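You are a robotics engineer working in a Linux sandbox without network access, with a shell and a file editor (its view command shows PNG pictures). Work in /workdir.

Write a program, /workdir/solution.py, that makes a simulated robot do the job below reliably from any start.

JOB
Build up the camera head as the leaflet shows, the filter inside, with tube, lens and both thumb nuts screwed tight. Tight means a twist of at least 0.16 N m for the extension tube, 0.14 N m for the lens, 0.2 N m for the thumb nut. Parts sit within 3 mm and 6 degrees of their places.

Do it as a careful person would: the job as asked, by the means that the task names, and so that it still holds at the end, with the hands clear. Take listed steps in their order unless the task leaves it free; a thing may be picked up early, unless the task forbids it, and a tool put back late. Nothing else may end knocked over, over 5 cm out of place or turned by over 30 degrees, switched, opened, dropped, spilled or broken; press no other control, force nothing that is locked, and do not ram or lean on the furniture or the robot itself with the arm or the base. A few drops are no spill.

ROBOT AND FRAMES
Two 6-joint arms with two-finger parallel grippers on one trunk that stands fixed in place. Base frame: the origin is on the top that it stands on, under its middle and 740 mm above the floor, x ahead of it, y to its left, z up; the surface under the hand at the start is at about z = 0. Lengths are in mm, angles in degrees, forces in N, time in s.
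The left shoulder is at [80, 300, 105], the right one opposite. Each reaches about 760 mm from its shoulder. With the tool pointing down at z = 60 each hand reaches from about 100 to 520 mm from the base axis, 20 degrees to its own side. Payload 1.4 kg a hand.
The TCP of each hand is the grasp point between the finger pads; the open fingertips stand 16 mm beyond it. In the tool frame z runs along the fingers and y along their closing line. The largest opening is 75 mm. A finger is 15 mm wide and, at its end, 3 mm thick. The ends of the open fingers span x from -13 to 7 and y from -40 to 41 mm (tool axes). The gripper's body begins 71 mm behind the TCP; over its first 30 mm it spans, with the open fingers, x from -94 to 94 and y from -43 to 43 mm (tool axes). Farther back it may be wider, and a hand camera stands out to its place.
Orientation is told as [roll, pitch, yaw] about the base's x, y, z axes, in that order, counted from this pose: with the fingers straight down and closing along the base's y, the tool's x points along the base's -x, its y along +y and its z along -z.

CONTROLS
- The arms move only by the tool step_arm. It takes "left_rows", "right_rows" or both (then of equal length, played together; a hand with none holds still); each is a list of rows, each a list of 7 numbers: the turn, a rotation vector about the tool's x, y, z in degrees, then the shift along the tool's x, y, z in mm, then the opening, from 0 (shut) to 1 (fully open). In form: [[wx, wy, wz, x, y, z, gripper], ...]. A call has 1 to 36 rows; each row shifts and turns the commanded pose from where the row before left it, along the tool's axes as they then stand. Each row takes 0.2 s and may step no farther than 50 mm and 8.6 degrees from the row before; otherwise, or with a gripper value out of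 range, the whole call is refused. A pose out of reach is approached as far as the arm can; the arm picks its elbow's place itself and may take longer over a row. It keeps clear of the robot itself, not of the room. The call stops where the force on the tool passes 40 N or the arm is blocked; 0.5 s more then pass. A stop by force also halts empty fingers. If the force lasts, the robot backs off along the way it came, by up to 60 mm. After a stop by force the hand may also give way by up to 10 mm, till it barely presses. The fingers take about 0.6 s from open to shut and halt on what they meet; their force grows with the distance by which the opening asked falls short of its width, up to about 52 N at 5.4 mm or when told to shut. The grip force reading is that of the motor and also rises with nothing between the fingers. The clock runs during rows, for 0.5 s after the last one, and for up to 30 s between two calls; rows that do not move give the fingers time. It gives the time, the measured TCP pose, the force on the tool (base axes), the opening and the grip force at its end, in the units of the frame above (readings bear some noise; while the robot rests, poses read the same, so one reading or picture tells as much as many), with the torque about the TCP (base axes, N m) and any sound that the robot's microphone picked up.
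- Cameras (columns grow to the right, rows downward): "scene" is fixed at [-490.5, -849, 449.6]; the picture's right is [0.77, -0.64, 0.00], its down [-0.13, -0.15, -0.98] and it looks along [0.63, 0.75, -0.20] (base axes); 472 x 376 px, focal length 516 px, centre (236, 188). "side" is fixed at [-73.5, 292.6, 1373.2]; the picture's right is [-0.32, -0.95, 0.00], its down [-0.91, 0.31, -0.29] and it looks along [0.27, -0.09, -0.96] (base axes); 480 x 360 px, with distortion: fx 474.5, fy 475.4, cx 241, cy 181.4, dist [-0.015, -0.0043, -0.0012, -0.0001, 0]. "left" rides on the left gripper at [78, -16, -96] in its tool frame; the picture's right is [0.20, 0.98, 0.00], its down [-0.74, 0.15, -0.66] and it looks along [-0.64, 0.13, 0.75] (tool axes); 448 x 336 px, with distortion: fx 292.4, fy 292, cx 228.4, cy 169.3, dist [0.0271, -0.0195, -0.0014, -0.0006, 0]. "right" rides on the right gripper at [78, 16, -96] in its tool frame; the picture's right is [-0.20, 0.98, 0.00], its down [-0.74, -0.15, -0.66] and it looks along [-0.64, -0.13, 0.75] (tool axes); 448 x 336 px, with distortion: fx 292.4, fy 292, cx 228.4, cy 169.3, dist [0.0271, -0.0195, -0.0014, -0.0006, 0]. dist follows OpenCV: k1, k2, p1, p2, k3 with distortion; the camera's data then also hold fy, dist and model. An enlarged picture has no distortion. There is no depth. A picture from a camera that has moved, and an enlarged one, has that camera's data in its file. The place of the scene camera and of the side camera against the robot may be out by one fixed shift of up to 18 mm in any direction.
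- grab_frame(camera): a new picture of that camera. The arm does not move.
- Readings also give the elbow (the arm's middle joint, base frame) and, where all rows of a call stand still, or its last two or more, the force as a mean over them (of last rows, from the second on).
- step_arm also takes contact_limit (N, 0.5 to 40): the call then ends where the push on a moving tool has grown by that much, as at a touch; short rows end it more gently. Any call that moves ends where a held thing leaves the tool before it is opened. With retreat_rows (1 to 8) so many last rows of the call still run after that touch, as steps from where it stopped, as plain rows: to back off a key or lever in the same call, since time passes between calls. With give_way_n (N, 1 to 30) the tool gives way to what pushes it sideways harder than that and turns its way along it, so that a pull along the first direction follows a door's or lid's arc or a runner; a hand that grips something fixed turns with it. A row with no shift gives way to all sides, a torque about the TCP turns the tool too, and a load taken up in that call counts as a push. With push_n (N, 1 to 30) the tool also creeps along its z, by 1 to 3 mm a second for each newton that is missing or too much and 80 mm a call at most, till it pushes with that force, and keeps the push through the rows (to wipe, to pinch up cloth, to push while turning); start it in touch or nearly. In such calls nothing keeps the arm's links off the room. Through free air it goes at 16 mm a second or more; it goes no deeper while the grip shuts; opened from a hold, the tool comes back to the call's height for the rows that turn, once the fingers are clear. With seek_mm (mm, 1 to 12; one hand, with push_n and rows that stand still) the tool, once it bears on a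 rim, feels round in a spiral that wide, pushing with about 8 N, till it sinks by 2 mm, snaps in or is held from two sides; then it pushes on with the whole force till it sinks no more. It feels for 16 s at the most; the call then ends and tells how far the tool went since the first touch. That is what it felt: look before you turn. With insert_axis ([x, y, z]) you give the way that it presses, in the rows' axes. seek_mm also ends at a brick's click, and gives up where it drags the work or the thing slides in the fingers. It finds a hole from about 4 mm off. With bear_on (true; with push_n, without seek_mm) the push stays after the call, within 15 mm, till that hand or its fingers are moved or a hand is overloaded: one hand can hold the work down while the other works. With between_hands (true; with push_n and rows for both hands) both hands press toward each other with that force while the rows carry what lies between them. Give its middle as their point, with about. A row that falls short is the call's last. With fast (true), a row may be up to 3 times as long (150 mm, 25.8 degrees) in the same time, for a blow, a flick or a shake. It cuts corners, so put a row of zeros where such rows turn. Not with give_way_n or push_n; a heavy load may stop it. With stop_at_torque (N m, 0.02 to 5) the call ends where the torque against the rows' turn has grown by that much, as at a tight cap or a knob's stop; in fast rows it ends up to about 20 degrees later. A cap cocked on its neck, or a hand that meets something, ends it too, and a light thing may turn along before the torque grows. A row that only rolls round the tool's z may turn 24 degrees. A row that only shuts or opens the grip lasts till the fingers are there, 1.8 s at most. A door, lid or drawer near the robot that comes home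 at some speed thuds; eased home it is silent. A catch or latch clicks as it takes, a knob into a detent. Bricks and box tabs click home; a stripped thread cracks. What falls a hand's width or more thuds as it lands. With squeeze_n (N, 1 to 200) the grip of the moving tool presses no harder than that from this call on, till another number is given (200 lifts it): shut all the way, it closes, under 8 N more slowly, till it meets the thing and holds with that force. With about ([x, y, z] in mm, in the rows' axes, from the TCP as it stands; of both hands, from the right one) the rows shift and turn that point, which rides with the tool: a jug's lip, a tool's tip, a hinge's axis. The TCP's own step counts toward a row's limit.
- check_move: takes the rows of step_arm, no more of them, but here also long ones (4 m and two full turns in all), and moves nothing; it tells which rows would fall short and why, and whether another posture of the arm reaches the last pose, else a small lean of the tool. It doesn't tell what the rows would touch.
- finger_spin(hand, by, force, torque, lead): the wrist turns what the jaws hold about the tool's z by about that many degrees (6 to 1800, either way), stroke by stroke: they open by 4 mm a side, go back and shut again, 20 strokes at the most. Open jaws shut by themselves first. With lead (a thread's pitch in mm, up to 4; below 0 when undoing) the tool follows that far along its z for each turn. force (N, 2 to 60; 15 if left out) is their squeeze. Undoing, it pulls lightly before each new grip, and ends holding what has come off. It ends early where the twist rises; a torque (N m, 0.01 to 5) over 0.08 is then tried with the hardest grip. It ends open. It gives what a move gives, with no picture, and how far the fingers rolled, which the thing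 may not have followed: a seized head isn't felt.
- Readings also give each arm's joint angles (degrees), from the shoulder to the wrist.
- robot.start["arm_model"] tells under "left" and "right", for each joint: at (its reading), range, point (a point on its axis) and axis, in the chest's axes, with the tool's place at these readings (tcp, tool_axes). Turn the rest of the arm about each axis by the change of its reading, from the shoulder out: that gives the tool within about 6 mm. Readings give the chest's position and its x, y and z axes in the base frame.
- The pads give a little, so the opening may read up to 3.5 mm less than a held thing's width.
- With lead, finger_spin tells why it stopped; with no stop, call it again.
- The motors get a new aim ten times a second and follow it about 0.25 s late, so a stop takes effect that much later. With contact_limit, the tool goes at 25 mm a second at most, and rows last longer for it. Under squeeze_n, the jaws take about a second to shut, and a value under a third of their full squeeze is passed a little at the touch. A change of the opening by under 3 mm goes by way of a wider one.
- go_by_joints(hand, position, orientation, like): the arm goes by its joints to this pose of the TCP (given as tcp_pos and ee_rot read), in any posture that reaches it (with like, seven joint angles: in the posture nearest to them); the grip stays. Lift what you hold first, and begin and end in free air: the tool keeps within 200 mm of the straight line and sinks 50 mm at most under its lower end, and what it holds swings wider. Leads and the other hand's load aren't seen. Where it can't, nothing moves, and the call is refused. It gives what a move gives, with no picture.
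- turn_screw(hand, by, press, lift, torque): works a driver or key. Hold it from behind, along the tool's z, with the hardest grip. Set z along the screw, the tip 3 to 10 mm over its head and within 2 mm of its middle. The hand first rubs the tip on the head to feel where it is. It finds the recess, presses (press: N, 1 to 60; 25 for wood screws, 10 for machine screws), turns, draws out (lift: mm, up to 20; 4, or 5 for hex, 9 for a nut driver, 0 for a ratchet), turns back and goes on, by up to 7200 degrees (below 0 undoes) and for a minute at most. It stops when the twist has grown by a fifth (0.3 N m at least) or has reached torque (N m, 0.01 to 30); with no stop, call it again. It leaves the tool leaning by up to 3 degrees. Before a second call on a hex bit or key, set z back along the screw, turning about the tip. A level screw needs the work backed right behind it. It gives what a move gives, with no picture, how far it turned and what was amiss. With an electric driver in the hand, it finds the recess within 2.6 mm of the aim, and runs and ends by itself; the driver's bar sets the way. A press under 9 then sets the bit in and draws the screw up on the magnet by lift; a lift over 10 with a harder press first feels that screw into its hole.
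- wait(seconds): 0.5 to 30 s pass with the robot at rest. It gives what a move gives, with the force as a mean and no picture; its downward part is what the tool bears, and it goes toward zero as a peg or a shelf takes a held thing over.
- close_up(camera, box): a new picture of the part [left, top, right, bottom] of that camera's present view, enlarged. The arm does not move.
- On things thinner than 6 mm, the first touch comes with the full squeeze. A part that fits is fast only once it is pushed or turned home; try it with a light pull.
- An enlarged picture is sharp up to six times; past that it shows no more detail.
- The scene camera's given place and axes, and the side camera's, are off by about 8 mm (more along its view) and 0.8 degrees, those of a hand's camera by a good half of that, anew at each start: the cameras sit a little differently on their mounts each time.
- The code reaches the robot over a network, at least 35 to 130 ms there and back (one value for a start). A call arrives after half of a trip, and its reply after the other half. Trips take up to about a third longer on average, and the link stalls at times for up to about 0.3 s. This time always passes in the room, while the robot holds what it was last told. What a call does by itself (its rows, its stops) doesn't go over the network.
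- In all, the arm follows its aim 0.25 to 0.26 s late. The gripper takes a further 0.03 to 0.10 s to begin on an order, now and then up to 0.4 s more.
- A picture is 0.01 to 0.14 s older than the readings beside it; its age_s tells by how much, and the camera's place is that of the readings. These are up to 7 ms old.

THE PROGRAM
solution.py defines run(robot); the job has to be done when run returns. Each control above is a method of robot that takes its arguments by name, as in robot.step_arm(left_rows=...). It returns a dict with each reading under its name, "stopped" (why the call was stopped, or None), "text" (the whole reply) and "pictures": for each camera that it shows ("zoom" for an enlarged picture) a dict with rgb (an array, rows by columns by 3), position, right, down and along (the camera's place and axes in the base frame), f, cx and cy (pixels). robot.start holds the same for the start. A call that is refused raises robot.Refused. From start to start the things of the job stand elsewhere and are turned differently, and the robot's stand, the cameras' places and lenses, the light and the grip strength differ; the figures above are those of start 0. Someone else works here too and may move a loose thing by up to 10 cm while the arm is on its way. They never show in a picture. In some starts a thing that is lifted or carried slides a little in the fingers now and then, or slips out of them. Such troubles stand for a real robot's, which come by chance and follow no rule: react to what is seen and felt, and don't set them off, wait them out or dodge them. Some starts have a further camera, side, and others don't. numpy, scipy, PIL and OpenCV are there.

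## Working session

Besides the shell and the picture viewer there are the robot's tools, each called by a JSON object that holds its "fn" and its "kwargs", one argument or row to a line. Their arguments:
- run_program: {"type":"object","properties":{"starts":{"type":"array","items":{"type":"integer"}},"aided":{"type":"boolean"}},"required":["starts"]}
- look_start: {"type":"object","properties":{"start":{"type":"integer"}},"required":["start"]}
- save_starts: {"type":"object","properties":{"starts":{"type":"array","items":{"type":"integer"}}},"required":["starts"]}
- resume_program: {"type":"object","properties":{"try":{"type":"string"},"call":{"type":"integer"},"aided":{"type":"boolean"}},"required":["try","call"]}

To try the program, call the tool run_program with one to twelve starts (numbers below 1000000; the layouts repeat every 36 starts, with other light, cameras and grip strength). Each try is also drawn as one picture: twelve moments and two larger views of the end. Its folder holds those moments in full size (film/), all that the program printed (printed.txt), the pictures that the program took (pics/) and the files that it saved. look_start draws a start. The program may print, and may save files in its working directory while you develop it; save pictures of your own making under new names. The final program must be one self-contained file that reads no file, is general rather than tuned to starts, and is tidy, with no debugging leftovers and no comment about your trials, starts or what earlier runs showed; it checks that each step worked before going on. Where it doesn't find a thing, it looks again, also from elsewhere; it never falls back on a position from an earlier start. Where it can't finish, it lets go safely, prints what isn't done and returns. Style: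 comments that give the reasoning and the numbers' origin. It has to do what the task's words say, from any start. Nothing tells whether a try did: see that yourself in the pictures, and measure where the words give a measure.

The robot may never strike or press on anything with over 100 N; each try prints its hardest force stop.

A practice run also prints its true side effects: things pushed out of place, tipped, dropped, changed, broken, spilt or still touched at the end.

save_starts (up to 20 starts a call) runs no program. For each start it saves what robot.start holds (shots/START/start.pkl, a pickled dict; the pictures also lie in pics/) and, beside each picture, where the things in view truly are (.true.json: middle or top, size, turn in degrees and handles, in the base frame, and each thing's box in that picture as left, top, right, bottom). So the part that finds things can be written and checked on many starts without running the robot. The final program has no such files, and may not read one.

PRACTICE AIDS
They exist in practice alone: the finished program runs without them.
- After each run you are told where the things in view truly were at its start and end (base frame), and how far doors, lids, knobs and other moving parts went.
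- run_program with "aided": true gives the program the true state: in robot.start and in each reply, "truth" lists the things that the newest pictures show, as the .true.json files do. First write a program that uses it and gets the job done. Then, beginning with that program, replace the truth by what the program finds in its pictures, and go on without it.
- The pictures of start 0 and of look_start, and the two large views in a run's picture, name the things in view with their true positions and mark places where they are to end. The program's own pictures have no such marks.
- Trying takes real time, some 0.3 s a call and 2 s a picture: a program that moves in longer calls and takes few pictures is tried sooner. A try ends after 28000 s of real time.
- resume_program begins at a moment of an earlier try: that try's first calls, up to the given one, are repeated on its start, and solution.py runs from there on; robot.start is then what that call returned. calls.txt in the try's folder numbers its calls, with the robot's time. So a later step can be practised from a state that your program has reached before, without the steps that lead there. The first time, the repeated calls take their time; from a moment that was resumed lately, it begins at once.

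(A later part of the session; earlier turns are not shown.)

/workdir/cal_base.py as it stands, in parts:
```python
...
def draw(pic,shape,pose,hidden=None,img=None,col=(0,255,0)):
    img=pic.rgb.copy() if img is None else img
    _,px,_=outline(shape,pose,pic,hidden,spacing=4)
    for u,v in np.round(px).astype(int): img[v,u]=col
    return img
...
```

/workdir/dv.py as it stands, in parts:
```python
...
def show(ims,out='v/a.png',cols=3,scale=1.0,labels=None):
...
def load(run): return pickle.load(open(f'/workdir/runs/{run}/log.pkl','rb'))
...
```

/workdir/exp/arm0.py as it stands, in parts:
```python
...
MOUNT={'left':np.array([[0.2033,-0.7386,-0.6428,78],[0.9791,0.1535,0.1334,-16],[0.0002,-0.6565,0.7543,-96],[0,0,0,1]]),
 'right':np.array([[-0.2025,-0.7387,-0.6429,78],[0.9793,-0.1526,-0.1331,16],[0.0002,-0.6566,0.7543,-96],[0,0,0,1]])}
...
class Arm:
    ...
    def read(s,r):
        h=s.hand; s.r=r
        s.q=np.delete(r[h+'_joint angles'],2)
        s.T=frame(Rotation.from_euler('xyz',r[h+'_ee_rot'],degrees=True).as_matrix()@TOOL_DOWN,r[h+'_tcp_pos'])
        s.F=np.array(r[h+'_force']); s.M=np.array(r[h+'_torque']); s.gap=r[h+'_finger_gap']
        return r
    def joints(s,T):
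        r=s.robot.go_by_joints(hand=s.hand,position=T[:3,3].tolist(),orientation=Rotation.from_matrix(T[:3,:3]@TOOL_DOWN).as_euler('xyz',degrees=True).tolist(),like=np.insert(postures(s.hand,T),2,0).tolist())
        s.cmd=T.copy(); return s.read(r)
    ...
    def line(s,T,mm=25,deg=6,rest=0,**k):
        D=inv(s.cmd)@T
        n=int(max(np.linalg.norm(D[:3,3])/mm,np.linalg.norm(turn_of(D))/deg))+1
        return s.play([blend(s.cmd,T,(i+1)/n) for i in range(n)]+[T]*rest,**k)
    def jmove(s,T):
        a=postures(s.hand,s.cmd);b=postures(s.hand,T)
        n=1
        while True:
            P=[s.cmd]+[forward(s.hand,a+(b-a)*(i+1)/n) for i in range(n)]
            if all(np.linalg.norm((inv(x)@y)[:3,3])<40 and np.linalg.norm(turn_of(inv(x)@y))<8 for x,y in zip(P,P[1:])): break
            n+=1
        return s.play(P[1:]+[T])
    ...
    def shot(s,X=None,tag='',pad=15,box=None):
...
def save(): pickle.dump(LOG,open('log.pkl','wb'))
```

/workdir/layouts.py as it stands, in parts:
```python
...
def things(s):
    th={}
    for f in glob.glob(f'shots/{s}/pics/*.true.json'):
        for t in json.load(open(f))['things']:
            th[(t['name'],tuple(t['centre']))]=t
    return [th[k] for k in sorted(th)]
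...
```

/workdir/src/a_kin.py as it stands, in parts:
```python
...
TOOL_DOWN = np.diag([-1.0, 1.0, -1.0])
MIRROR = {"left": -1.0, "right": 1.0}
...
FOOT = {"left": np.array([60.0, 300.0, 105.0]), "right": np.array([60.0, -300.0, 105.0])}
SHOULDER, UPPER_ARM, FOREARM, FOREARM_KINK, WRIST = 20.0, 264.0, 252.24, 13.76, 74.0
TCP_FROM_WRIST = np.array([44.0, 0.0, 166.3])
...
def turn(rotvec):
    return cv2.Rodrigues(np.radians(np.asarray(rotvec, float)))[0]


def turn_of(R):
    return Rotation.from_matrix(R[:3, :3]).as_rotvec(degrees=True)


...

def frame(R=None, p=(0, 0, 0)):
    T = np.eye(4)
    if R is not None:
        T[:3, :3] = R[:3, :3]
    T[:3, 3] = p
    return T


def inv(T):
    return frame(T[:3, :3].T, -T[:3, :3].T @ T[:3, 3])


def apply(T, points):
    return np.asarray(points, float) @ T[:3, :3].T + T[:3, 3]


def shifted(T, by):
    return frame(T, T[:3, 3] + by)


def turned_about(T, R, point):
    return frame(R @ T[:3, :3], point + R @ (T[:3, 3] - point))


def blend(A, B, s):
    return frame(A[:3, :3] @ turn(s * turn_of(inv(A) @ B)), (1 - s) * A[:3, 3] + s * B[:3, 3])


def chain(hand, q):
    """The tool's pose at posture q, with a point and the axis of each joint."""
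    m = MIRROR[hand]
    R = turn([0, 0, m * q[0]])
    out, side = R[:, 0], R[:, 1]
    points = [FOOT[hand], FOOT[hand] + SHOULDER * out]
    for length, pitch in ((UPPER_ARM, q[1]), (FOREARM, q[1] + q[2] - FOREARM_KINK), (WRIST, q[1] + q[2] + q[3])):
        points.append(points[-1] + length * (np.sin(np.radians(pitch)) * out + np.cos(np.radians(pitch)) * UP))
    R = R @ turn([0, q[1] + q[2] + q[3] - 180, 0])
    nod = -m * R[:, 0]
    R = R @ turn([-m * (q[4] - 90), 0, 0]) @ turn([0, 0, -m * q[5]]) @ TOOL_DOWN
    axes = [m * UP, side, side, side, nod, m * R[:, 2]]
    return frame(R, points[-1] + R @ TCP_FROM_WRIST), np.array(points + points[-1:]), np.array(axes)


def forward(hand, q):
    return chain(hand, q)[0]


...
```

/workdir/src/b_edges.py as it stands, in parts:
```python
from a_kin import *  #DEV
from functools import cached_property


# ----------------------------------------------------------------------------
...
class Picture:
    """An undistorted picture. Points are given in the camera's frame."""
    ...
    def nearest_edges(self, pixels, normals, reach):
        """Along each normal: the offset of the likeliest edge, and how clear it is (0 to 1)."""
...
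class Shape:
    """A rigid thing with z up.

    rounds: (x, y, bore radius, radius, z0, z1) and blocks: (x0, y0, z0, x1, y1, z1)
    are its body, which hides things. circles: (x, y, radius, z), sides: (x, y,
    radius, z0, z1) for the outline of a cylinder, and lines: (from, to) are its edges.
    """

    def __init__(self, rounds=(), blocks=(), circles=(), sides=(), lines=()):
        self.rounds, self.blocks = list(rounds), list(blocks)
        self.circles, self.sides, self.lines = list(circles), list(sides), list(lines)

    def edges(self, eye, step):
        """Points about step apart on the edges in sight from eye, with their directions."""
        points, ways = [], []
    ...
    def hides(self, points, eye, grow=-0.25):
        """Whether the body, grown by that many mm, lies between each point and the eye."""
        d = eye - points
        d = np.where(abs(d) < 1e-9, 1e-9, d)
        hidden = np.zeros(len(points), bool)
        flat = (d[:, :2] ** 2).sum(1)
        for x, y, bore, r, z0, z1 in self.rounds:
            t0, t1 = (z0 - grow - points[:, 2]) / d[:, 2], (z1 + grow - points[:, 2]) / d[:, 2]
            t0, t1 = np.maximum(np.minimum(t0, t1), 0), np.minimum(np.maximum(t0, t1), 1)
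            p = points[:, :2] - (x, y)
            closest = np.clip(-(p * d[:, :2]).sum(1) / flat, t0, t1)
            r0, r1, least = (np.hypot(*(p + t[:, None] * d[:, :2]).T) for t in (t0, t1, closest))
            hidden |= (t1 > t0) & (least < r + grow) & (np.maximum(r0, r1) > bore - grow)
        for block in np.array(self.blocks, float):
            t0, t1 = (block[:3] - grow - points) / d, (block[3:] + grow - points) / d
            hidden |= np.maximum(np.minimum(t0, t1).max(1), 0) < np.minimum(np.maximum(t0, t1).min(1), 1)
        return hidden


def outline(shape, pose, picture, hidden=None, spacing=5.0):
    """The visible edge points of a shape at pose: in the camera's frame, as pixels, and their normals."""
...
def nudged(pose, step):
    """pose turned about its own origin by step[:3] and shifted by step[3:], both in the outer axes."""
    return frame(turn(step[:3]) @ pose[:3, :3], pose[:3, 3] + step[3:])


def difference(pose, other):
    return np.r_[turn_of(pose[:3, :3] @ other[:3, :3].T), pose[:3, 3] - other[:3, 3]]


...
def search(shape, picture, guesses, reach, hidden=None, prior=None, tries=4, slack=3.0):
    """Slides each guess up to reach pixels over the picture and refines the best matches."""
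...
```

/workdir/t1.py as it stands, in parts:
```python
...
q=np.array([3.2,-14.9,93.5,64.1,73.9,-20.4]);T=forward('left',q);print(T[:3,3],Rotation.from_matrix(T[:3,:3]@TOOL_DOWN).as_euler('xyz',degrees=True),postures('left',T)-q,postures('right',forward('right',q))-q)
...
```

View /workdir/v/a.png

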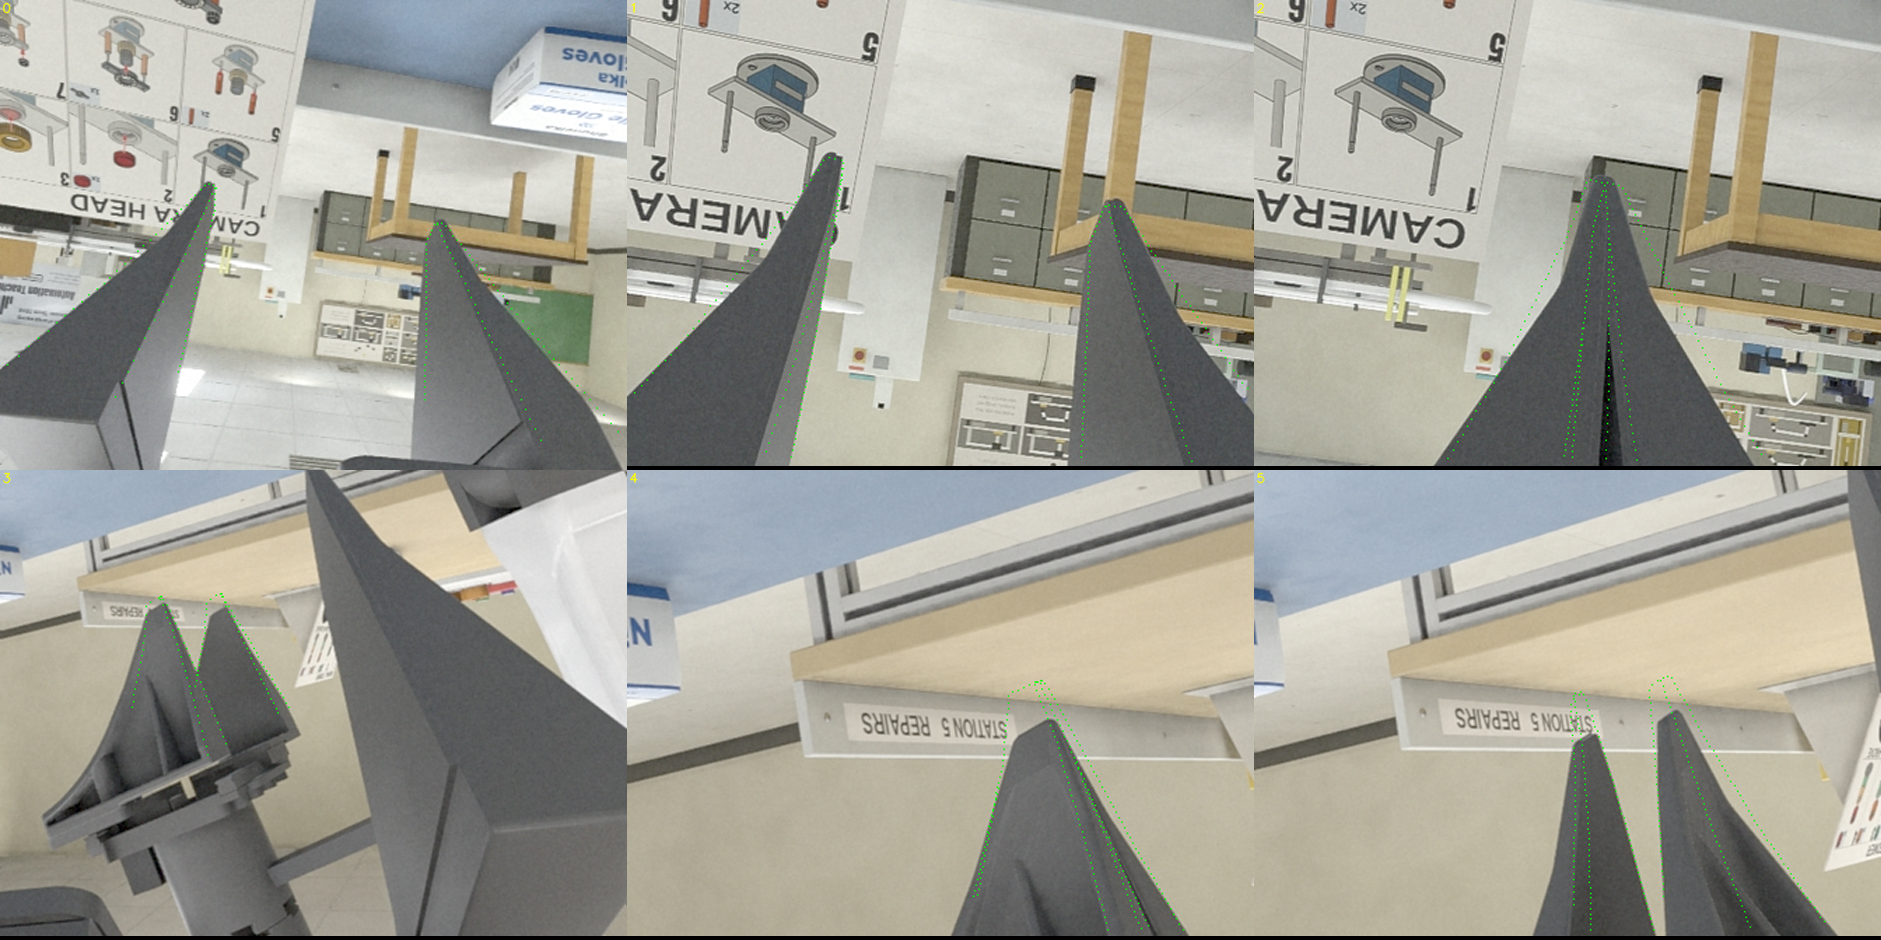

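```bash
cd /workdir; python3 - <<'E'
s=open('src/a_kin.py').read()
a=s.index('def chain(');b=s.index('def forward(')
s=s[:a]+'''def about(axis, angles):
    """Turns about coordinate axis 0, 1 or 2, for one angle or an array of them."""
    a = np.radians(angles)
    i, j = (axis + 1) % 3, (axis + 2) % 3
    R = np.zeros(np.shape(a) + (3, 3))
    R[..., axis, axis] = 1
    R[..., i, i] = R[..., j, j] = np.cos(a)
    R[..., j, i], R[..., i, j] = np.sin(a), -np.sin(a)
    return R


def chain(hand, q):
    """The tool's pose and the places of shoulder, elbow and both wrist joints, for one posture or many."""
    m = MIRROR[hand]
    swing, lift, elbow, pitch, nod, roll = np.moveaxis(np.asarray(q, float), -1, 0)
    R = about(2, m * swing)
    places = [FOOT[hand] + SHOULDER * R[..., 0]]
    for length, slope in ((UPPER_ARM, lift), (FOREARM, lift + elbow - FOREARM_KINK), (WRIST, lift + elbow + pitch)):
        places.append(places[-1] + length * (R @ about(1, slope))[..., 2])
    R = R @ about(1, lift + elbow + pitch - 180) @ about(0, -m * (nod - 90)) @ about(2, -m * roll) @ TOOL_DOWN
    return frame(R, places[-1] + R @ TCP_FROM_WRIST), np.stack(places, axis=-2)


'''+s[b:]
a=s.index('def frame(');b=s.index('def blend(')
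s=s[:a]+'''def frame(R=None, p=(0, 0, 0)):
    R = np.eye(3) if R is None else R[..., :3, :3]
    T = np.zeros(np.broadcast_shapes(R.shape[:-2], np.shape(p)[:-1]) + (4, 4))
    T[..., :3, :3], T[..., :3, 3], T[..., 3, 3] = R, p, 1
    return T


def inv(T):
    return np.linalg.inv(T)


def apply(T, points):
    """Points carried by one pose, or by each of a stack of poses."""
    points = np.asarray(points, float)
    if points.ndim == 1:
        return T[..., :3, :3] @ points + T[..., :3, 3]
    return points @ np.swapaxes(T[..., :3, :3], -1, -2) + T[..., None, :3, 3]


def shifted(T, by):
    return frame(T, T[..., :3, 3] + by)


def turned_about(T, R, point):
    return frame(R, point - R @ point) @ T


'''+s[b:]
s=s.replace("return frame(A[:3, :3] @ turn(s * turn_of(inv(A) @ B))","return frame(A[:3, :3] @ turn(s * turn_of(inv(A) @ B))")
open('src/a_kin.py','w').write(s)

s=open('src/b_edges.py').read()
s=s.replace('''    rounds: (x, y, bore radius, radius, z0, z1) and blocks: (x0, y0, z0, x1, y1, z1)
    are its body, which hides things. circles: (x, y, radius, z), sides: (x, y,
    radius, z0, z1) for the outline of a cylinder, and lines: (from, to) are its edges.
''','''    Its body is made of rounds (x, y, bore radius, radius, z0, z1), blocks (x0, y0,
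    z0, x1, y1, z1) and hulls (corner points). The edges that pictures show of it are
    circles (x, y, radius, z), sides of cylinders (x, y, radius, z0, z1) and lines.
''')
s=s.replace("blocks=(), circles","blocks=(), hulls=(), circles").replace("list(rounds), list(blocks)\n","list(rounds), list(blocks)\n        self.hulls = [ConvexHull(corners).equations for corners in hulls]\n")
s=s.replace("from functools import cached_property\n","from functools import cached_property\nfrom scipy.spatial import ConvexHull\n")
s=s.replace('''        return hidden


def outline''','''        for faces in self.hulls:
            height, rate = points @ faces[:, :3].T + faces[:, 3] - grow, d @ faces[:, :3].T
            t = -height / np.where(abs(rate) < 1e-9, 1e-9, rate)
            hidden |= np.where(rate < 0, t, 0).max(1) < np.where(rate >= 0, t, 1).min(1)
        return hidden

    def distance(self, points):
        """How far points are from the rounds and blocks; bores count as filled."""
        x, y, z = np.moveaxis(points, -1, 0)
        gaps = [(np.hypot(x - cx, y - cy) - r, np.maximum(z0 - z, z - z1)) for cx, cy, _, r, z0, z1 in self.rounds]
        gaps += [(np.maximum(b[0] - x, x - b[3]), np.maximum(b[1] - y, y - b[4]), np.maximum(b[2] - z, z - b[5]))
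                 for b in self.blocks]
        return np.min([np.linalg.norm(np.maximum(g, 0), axis=0) + np.minimum(np.max(g, axis=0), 0) for g in gaps], axis=0)


def outline''')
open('src/b_edges.py','w').write(s)
E
cat > exp/e4.py <<'E'
def run(robot):
    import json
    for hand in ('left','right'):
        A=Arm(robot,hand)
        A.jmove(forward(hand,A.q+[0,-3,-16,6,0,0]))
        A.joints(forward(hand,[A.q[0],-20,80,84,90,0]))
        for j in (-40,0,40,80):
            A.jmove(forward(hand,[j,-35,86,84,85,95])); A.line(A.cmd)
            A.shot(box=[0,0,448,336],tag='survey')
        A.jmove(forward(hand,[0,-35,86,84,85,95]))
        for g in (1,0.6,0.3,0.0):
            A.grip=g; A.line(A.cmd,rest=5); A.shot(tag='fing',box=[0,0,448,336])
            A.shot(tag='fingz',box=[100,90,348,276])
        A.grip=1; A.line(A.cmd,rest=3)
    save()
E
cat src/a_kin.py exp/arm0.py exp/e4.py > solution.py; python3 t1.py | head -5 | cut -c1-150
```

```text
[398.34 294.22 125.77] [398.3, 294.4, 125.7] [-0.67  0.4   0.18] [-0.7, 0.4, 0.2] [ 0. -0. -0. -0.  0.  0.]
[ 396.82 -294.56  127.24] [396.9, -294.7, 127.2] [ 0.68  1.88 -0.2 ] [0.7, 1.9, -0.2] [ 0.  0. -0.  0.  0.  0.]
[396.   295.08 109.97] [396.0, 295.0, 110.0] [-0.53  0.94  0.14] [-0.5, 0.9, 0.1] [ 0.  0. -0.  0.  0.  0.]
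[ 399.87 -294.57  120.66] [399.9, -294.6, 120.6] [ 0.74  0.78 -0.05] [0.7, 0.8, -0.1] [-0. -0. -0.  0.  0. -0.]
[349.66 252.37 253.02] [  0.34 -40.16 -29.19] [ 0. -0.  0. -0.  0.  0.] [ 0. -0.  0. -0.  0.  0.]
```

{"fn": "run_program", "kwargs": {
  "starts": [43,47,52,64,66,42],
  "aided": true
}}

```text
start 43: the program ran to its end; ended at 58 s after 56 calls; force stops 0; side effects: none; picture: runs/008_start43/film.png
truly, at the start (base frame, mm): red filter middle [423.0, 39.0, 5.0], turned 172.0 degrees; ring light middle [374.0, -187.0, 15.0], turned -143.0 degrees; spacer middle [450.0, -90.0, 28.0], turned 97.0 degrees; spacer middle [342.0, 312.0, 7.0], turned 71.0 degrees; extension tube middle [210.0, 115.0, 9.0], turned 78.0 degrees; lens middle [254.0, -108.0, 19.0], turned -144.0 degrees; thumb nut middle [246.0, -27.0, 8.0], turned -138.0 degrees; thumb nut middle [253.0, -404.0, 8.0], turned -133.0 degrees; light rest middle [393.0, -250.0, 6.0], turned -106.0 degrees; optics board middle [417.0, 207.0, 11.0], turned -100.0 degrees; leaflet middle [629.0, -162.0, 133.0], turned -102.0 degrees; box of nitrile gloves middle [690.0, 480.0, 33.0], turned -86.0 degrees
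truly, at the end (base frame, mm): red filter middle [423.0, 39.0, 5.0], turned 172.0 degrees; ring light middle [374.0, -187.0, 15.0], turned -143.0 degrees; spacer middle [450.0, -90.0, 28.0], turned 97.0 degrees; spacer middle [342.0, 312.0, 7.0], turned 71.0 degrees; extension tube middle [210.0, 115.0, 9.0], turned 78.0 degrees; lens middle [254.0, -108.0, 19.0], turned -144.0 degrees; thumb nut middle [246.0, -27.0, 8.0], turned -138.0 degrees; thumb nut middle [253.0, -404.0, 8.0], turned -133.0 degrees; light rest middle [393.0, -250.0, 6.0], turned -106.0 degrees; optics board middle [417.0, 207.0, 11.0], turned -100.0 degrees

start 47: the program ran to its end; ended at 57 s after 56 calls; force stops 0; side effects: none; picture: runs/008_start47/film.png
truly, at the start (base frame, mm): red filter middle [460.0, 414.0, 5.0], turned 70.0 degrees; ring light middle [419.0, -45.0, 8.0], turned -159.0 degrees; spacer middle [263.0, 368.0, 28.0], turned -168.0 degrees; spacer middle [287.0, 287.0, 28.0], turned -162.0 degrees; extension tube middle [208.0, 239.0, 9.0], turned -176.0 degrees; lens middle [469.0, 358.0, 19.0], turned -154.0 degrees; thumb nut middle [499.0, 241.0, 8.0], turned 13.0 degrees; thumb nut middle [305.0, 57.0, 8.0], turned -48.0 degrees; optics board middle [370.0, 470.0, 11.0], turned -90.0 degrees; leaflet middle [662.0, 295.0, 133.0], turned -83.0 degrees; light rest middle [371.0, 30.0, 6.0], turned -97.0 degrees
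truly, at the end (base frame, mm): red filter middle [460.0, 414.0, 5.0], turned 70.0 degrees; ring light middle [419.0, -45.0, 8.0], turned -159.0 degrees; spacer middle [263.0, 368.0, 28.0], turned -168.0 degrees; spacer middle [287.0, 287.0, 28.0], turned -162.0 degrees; extension tube middle [208.0, 239.0, 9.0], turned -176.0 degrees; lens middle [469.0, 358.0, 19.0], turned -154.0 degrees; thumb nut middle [499.0, 241.0, 8.0], turned 13.0 degrees; thumb nut middle [305.0, 57.0, 8.0], turned -48.0 degrees; light rest middle [371.0, 30.0, 6.0], turned -97.0 degrees

start 52: the program ran to its end; ended at 63 s after 56 calls; force stops 0; side effects: none; picture: runs/008_start52/film.png
truly, at the start (base frame, mm): red filter middle [434.0, 202.0, 5.0], turned -138.0 degrees; ring light middle [384.0, -86.0, 16.0], turned 113.0 degrees; spacer middle [156.0, 134.0, 28.0], turned 49.0 degrees; spacer middle [430.0, 76.0, 28.0], turned -172.0 degrees; extension tube middle [256.0, 140.0, 9.0], turned -51.0 degrees; lens middle [441.0, 338.0, 16.0], turned -112.0 degrees; thumb nut middle [360.0, 188.0, 8.0], turned 70.0 degrees; thumb nut middle [158.0, -124.0, 8.0], turned 108.0 degrees; optics board middle [331.0, 346.0, 11.0], turned -113.0 degrees; light rest middle [403.0, -120.0, 6.0], turned -105.0 degrees; leaflet middle [605.0, 131.0, 133.0], turned -90.0 degrees; box of nitrile gloves middle [640.0, 630.0, 33.0], turned -86.0 degrees
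truly, at the end (base frame, mm): red filter middle [434.0, 202.0, 5.0], turned -138.0 degrees; ring light middle [384.0, -86.0, 16.0], turned 113.0 degrees; spacer middle [156.0, 134.0, 28.0], turned 49.0 degrees; spacer middle [430.0, 76.0, 28.0], turned -172.0 degrees; extension tube middle [256.0, 140.0, 9.0], turned -51.0 degrees; lens middle [441.0, 338.0, 16.0], turned -112.0 degrees; thumb nut middle [360.0, 188.0, 8.0], turned 70.0 degrees; thumb nut middle [158.0, -124.0, 8.0], turned 108.0 degrees; optics board middle [331.0, 346.0, 11.0], turned -113.0 degrees; light rest middle [403.0, -120.0, 6.0], turned -105.0 degrees

start 64: the program ran to its end; ended at 62 s after 56 calls; force stops 0; side effects: none; picture: runs/008_start64/film.png
truly, at the start (base frame, mm): red filter middle [476.0, 537.0, 8.0], turned -69.0 degrees; ring light middle [441.0, 175.0, 11.0], turned 109.0 degrees; spacer middle [632.0, 377.0, 28.0], turned 178.0 degrees; spacer middle [456.0, 273.0, 28.0], turned -16.0 degrees; extension tube middle [222.0, 555.0, 9.0], turned 36.0 degrees; lens middle [186.0, 295.0, 19.0], turned 137.0 degrees; thumb nut middle [289.0, 191.0, 8.0], turned 85.0 degrees; thumb nut middle [147.0, 59.0, 8.0], turned 32.0 degrees; optics board middle [401.0, 497.0, 11.0], turned -97.0 degrees; leaflet middle [620.0, 129.0, 133.0], turned -89.0 degrees; light rest middle [410.0, 30.0, 6.0], turned -90.0 degrees
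truly, at the end (base frame, mm): red filter middle [476.0, 537.0, 8.0], turned -69.0 degrees; ring light middle [441.0, 175.0, 11.0], turned 109.0 degrees; spacer middle [632.0, 377.0, 28.0], turned 178.0 degrees; spacer middle [456.0, 273.0, 28.0], turned -16.0 degrees; extension tube middle [222.0, 555.0, 9.0], turned 36.0 degrees; lens middle [186.0, 295.0, 19.0], turned 137.0 degrees; thumb nut middle [289.0, 191.0, 8.0], turned 85.0 degrees; thumb nut middle [147.0, 59.0, 8.0], turned 32.0 degrees

start 66: the program ran to its end; ended at 61 s after 56 calls; force stops 0; side effects: none; picture: runs/008_start66/film.png
truly, at the start (base frame, mm): red filter middle [412.0, 453.0, 5.0], turned -9.0 degrees; ring light middle [187.0, 31.0, 10.0], turned 146.0 degrees; spacer middle [296.0, 78.0, 28.0], turned 175.0 degrees; spacer middle [494.0, 103.0, 28.0], turned 141.0 degrees; extension tube middle [540.0, 163.0, 9.0], turned 119.0 degrees; lens middle [242.0, 383.0, 19.0], turned 40.0 degrees; thumb nut middle [381.0, 51.0, 8.0], turned 116.0 degrees; thumb nut middle [2.0, 97.0, 8.0], turned -165.0 degrees; optics board middle [523.0, 283.0, 11.0], turned -135.0 degrees; leaflet middle [593.0, -49.0, 133.0], turned -143.0 degrees; light rest middle [234.0, -10.0, 6.0], turned -96.0 degrees
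truly, at the end (base frame, mm): red filter middle [412.0, 453.0, 5.0], turned -9.0 degrees; ring light middle [187.0, 31.0, 10.0], turned 146.0 degrees; spacer middle [296.0, 78.0, 28.0], turned 175.0 degrees; spacer middle [494.0, 103.0, 28.0], turned 141.0 degrees; extension tube middle [540.0, 163.0, 9.0], turned 119.0 degrees; lens middle [242.0, 383.0, 19.0], turned 40.0 degrees; thumb nut middle [381.0, 51.0, 8.0], turned 116.0 degrees; thumb nut middle [2.0, 97.0, 8.0], turned -165.0 degrees; light rest middle [234.0, -10.0, 6.0], turned -96.0 degrees

start 42: the program ran to its end; ended at 60 s after 56 calls; force stops 0; side effects: none; picture: runs/008_start42/film.png
truly, at the start (base frame, mm): red filter middle [257.0, -67.0, 5.0], turned -178.0 degrees; ring light middle [413.0, -198.0, 16.0], turned 179.0 degrees; spacer middle [159.0, 120.0, 34.0], turned -10.0 degrees; spacer middle [398.0, 52.0, 28.0], turned 34.0 degrees; extension tube middle [217.0, 210.0, 15.0], turned -137.0 degrees; lens middle [356.0, 136.0, 19.0], turned 142.0 degrees; thumb nut middle [312.0, -252.0, 8.0], turned 142.0 degrees; thumb nut middle [424.0, -23.0, 8.0], turned -5.0 degrees; light rest middle [400.0, -260.0, 6.0], turned -75.0 degrees; optics board middle [212.0, 187.0, 11.0], turned -92.0 degrees; leaflet middle [618.0, 79.0, 133.0], turned -92.0 degrees; box of nitrile gloves middle [640.0, 530.0, 33.0], turned -86.0 degrees
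truly, at the end (base frame, mm): red filter middle [257.0, -67.0, 5.0], turned -178.0 degrees; ring light middle [413.0, -198.0, 16.0], turned 179.0 degrees; spacer middle [159.0, 120.0, 34.0], turned -10.0 degrees; spacer middle [398.0, 52.0, 28.0], turned 34.0 degrees; extension tube middle [217.0, 210.0, 15.0], turned -137.0 degrees; lens middle [356.0, 136.0, 19.0], turned 142.0 degrees; thumb nut middle [312.0, -252.0, 8.0], turned 142.0 degrees; thumb nut middle [424.0, -23.0, 8.0], turned -5.0 degrees; optics board middle [212.0, 187.0, 11.0], turned -92.0 degrees; light rest middle [400.0, -260.0, 6.0], turned -75.0 degrees
```

```bash
cd /workdir; python3 -c "
from dv import *
L=load('008_start43')+load('008_start64')[:4]
show([l['pic']['rgb'] for l in L if l['tag']=='survey'],cols=4)
print(L[2]['truth'])
"
```

```text
[{'name': 'red filter', 'centre': [423.0, 39.0, 5.0], 'size': [24.0, 24.0, 9.0], 'yaw': 172.0, 'tilt': 0, 'foot_top_z': [0.0, 9.0]}, {'name': 'ring light', 'centre': [374.0, -187.0, 15.0], 'size': [134.0, 57.0, 16.0], 'yaw': -143.0, 'tilt': 15, 'foot_top_z': [-1.0, 32.0]}, {'name': 'spacer', 'centre': [450.0, -90.0, 28.0], 'size': [14.0, 15.0, 56.0], 'yaw': 97.0, 'tilt': 0, 'foot_top_z': [0.0, 56.0]}, {'name': 'spacer', 'centre': [342.0, 312.0, 7.0], 'size': [14.0, 15.0, 56.0], 'yaw': 71.0, 'tilt': 90, 'foot_top_z': [-2.0, 17.0]}, {'name': 'extension tube', 'centre': [210.0, 115.0, 9.0], 'size': [43.0, 43.0, 17.0], 'yaw': 78.0, 'tilt': 0, 'foot_top_z': [0.0, 17.0]}, {'name': 'lens', 'centre': [254.0, -108.0, 19.0], 'size': [32.0, 33.0, 37.0], 'yaw': -144.0, 'tilt': 0, 'foot_top_z': [0.0, 37.0]}, {'name': 'thumb nut', 'centre': [246.0, -27.0, 8.0], 'size': [25.0, 25.0, 15.0], 'yaw': -138.0, 'tilt': 0, 'foot_top_z': [0.0, 15.0]}, {'name': 'thumb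 nut', 'centre': [253.0, -404.0, 8.0], 'size': [25.0, 25.0, 15.0], 'yaw': -133.0, 'tilt': 0, 'foot_top_z': [0.0, 15.0]}, {'name': 'light rest', 'centre': [393.0, -250.0, 6.0], 'size': [96.0, 44.0, 12.0], 'yaw': -106.0, 'tilt': 0, 'foot_top_z': [0.0, 12.0]}, {'name': 'leaflet', 'centre': [629.0, -162.0, 133.0], 'size': [420.0, 193.0, 265.0], 'yaw': -102.0, 'tilt': 0, 'foot_top_z': [0.0, 265.0]}, {'name': 'optics board', 'centre': [417.0, 207.0, 11.0], 'size': [170.0, 120.0, 22.0], 'yaw': -100.0, 'tilt': 0, 'foot_top_z': [0.0, 22.0]}]
```

View /workdir/v/a.png

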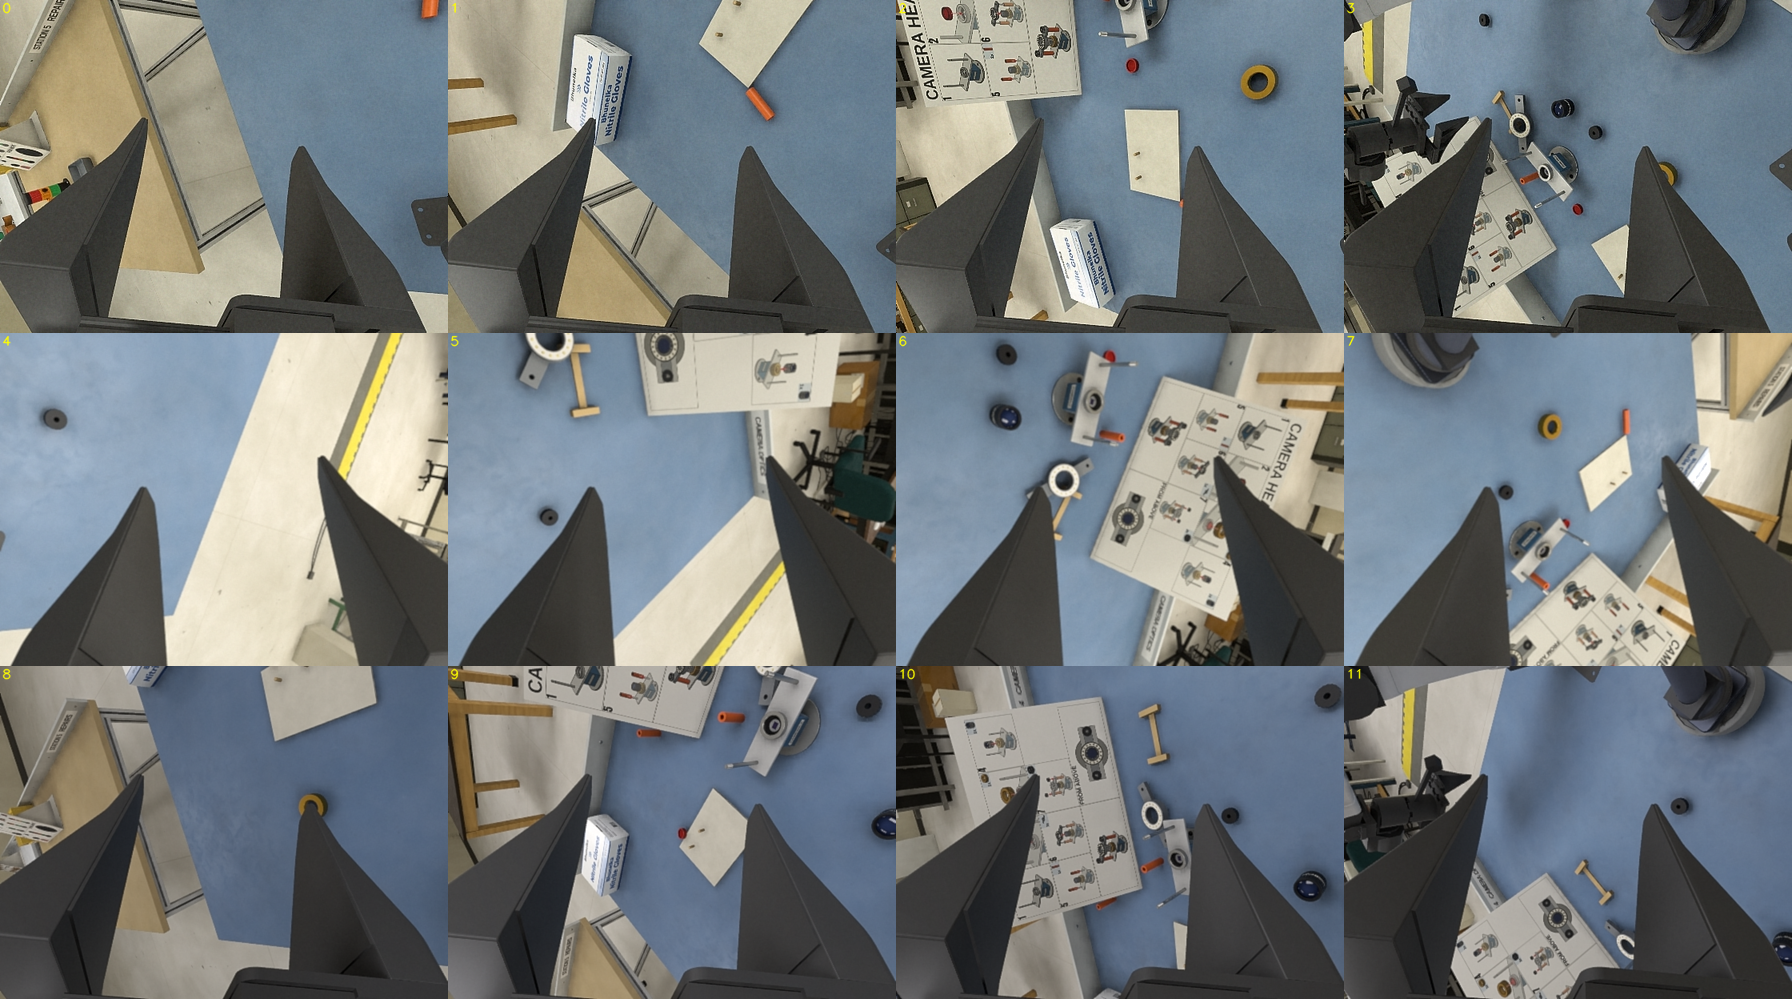

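```bash
cd /workdir; cat >> caldim.py <<'E'

def calibrate_groups(build,d,groups,poses,prior,fixed=(),reaches=(6,5,4,3,3,2,2,1.5,1.2,1.2),damp=1.0):
    """groups: list of lists of (pic,arg,offset) sharing one pose"""
    d=np.array(d,float);poses=list(poses)
    for reach in reaches:
        cache={}
        H=np.eye(len(d))*damp;g=np.zeros(len(d));sc=[];back=[]
        for k,grp in enumerate(groups):
            pose=poses[k];A=prior[k][1].copy();gp=-prior[k][1]@difference(pose,prior[k][0]);Bm=np.zeros((6,len(d)))
            for pic,arg in grp:
                if arg not in cache: cache[arg]=(build(d,arg),[build(d+0.003*e,arg) for e in np.eye(len(d))])
                sh,alt=cache[arg]
                points,px,nr=outline(sh,pose,pic)
                off,cl=pic.nearest_edges(px,nr,reach)
                pull=np.c_[nr,-(nr*points[:,:2]).sum(1)/points[:,2]]*pic.f/points[:,2:]
                J=np.c_[np.radians(np.cross(points-pose[:3,3],pull)),pull]
                D=[]
                for a in alt:
                    p2,_,_=outline(a,pose,pic)
                    dist,j=cKDTree(p2).query(points)
                    D.append(((p2[j]-points)*pull).sum(1)/0.003*(dist<0.02))
                D=np.array(D).T
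                w=cl/(1+(off/(0.8*reach))**2)**2/reach**2;sc.append(np.mean(np.sqrt(cl)*np.exp(-.5*(off/1.3)**2)))
                A+=J.T@(J*w[:,None]);Bm+=J.T@(D*w[:,None]);gp+=J.T@(w*off);H+=D.T@(D*w[:,None]);g+=D.T@(w*off)
            H-=Bm.T@np.linalg.solve(A,Bm); g-=Bm.T@np.linalg.solve(A,gp);back.append((A,Bm,gp))
        for i in fixed: H[i,i]+=1e9
        dd=np.linalg.solve(H,g);d=d+dd
        poses=[nudged(p,np.linalg.solve(A,gp-Bm@dd)) for p,(A,Bm,gp) in zip(poses,back)]
    print('score',np.mean(sc).round(3),np.min(sc).round(3),'\n dims',d.round(2).tolist(),'\n sd',np.sqrt(np.diag(np.linalg.inv(H))))
    return d,poses
E
cat > cal_fing.py <<'E'
from cal_base import *
from caldim import *
def finger(d,gap):
    zt,xf0,xb0,t0,i0, z1,xf1,xb1,t1,i1, xf2,xb2,t2,i2, xf3,xb3,t3,i3,z3,b1,b2=d
    lev=[(zt,xf0,xb0,t0,i0,i0),(z1,xf1,xb1,t1,i1,b1),(-28,xf2,xb2,t2,i2,b2),(z3,xf3,xb3,t3,i3,i3)]
    lines=[];hulls=[]
    for s in (-1,1):
        P=[[(xf,s*(gap/2+i),z),(xf,s*(gap/2+t),z),(xb,s*(gap/2+b),z),(xb,s*(gap/2+t*.6),z)] for z,xf,xb,t,i,b in lev]
        for k,(a,b) in enumerate(zip(P,P[1:])):
            lines+=[(a[0],b[0]),(a[1],b[1])]+([(a[2],b[2])] if k<2 else []);hulls.append(a+b)
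        lines+=[(P[0][0],P[0][1]),(P[0][0],P[0][2])]
    return Shape(lines=lines,hulls=hulls)
d0=[16,3.5,-5,2.2,0, -4,6,-15,6.5,0, 8,-33,15,1, 10,-70,24,3,-52,0,1]
if __name__=='__main__':
    groups=[];poses=[];prior=[]
    for run in sorted(glob.glob('runs/008*')):
        L=load(run[5:])
        for h in MOUNT:
            groups.append([(Picture(l['pic']),round(l['gap']*2)/2) for l in L if l['hand']==h and l['tag'].startswith('fing')])
            prior.append((inv(MOUNT[h]),np.diag([4]*3+[0.05]*3)))
    for s in range(36):
        P=pickle.load(open(f'shots/{s}/start.pkl','rb'))['pictures']
        for h in MOUNT:
            p=dict(P[h]);K=np.array([[p['f'],0,p['cx']-.5],[0,p['fy'],p['cy']-.5],[0,0,1]]);K2=K.copy();K2[1,1]=p['f']
            p['rgb']=cv2.undistort(p['rgb'],K,np.array(p['dist'],float),None,K2)
            groups.append([(Picture(p),75)]);prior.append((inv(MOUNT[h]),np.diag([4]*3+[0.05]*3)))
    for g,pr in zip(groups,prior):
        f=search(finger(d0,75),g[0][0],[shifted(pr[0],[0,0,z]) for z in (-12,-8,-4,0,4,8,12)],40,prior=pr);poses.append(f.pose);del g[0][0].edge_distances
    d,poses=calibrate_groups(finger,d0,groups,poses,prior,fixed=(15,18))
    E=np.array([difference(p,pr[0]) for p,pr in zip(poses,prior)]);print(E[:12],E.mean(0),E.std(0))
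    E=np.array([difference(inv(p),inv(pr[0])) for p,pr in zip(poses,prior)]);print(E[0::2].mean(0),E[1::2].mean(0),E.std(0),abs(E).max(0))
    show([draw(groups[k][i][0],finger(d,groups[k][i][1]),poses[k]) for k,i in ((0,0),(0,3),(0,7),(3,0),(3,1),(3,5))],scale=1.3)
E
time python3 cal_fing.py
```

```text
score 0.759 0.198 
 dims [13.89, 6.09, -5.71, 2.86, -0.08, -11.77, 6.39, -27.98, 7.07, 0.45, 7.75, -42.36, 12.1, 1.17, 8.0, -70.0, 22.0, 2.38, -52.0, 0.57, 1.7] 
 sd [0.3  0.21 0.22 0.03 0.02 0.31 0.2  0.25 0.04 0.02 0.2  0.36 0.12 0.03 0.2  0.   0.14 0.03 0.   0.02 0.04]
[[-0.53 -0.53 -0.02 -1.65 -0.    4.36]
 [-0.05 -0.44 -0.03 -1.21 -0.84  2.77]
 [ 0.21  0.09  0.42 -0.77 -0.27 10.11]
 [-0.19  0.47 -0.24  2.18  4.64 -6.52]
 [ 0.48 -0.1   0.11  2.17  0.23 -0.04]
 [-0.22 -0.29  0.08  0.43  0.49 -0.16]
 [-0.19  0.21  0.03  4.22  1.6   5.87]
 [-0.18 -0.14 -0.22  2.32  1.89  1.86]
 [-0.18  0.21 -0.09  0.5  -2.92 -0.73]
 [-0.44  0.07  0.02  0.18  0.26 -3.65]
 [-0.48  0.03  0.16 -2.73  0.63  1.73]
 [-0.15 -0.21  0.09 -3.24 -4.44 -1.2 ]] [-0.03 -0.04  0.    0.2  -0.2   0.78] [0.23 0.31 0.23 2.79 2.73 5.32]
[ 0.18 -0.02  0.08 -0.27  0.29 -0.43] [-0.24 -0.01 -0.14  1.1  -0.61 -1.09] [0.31 0.24 0.23 3.87 2.92 4.34] [ 0.61  0.67  0.57 11.59  7.34 14.89]
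real	0m52.189s
user	0m51.615s
sys	0m0.608s
```

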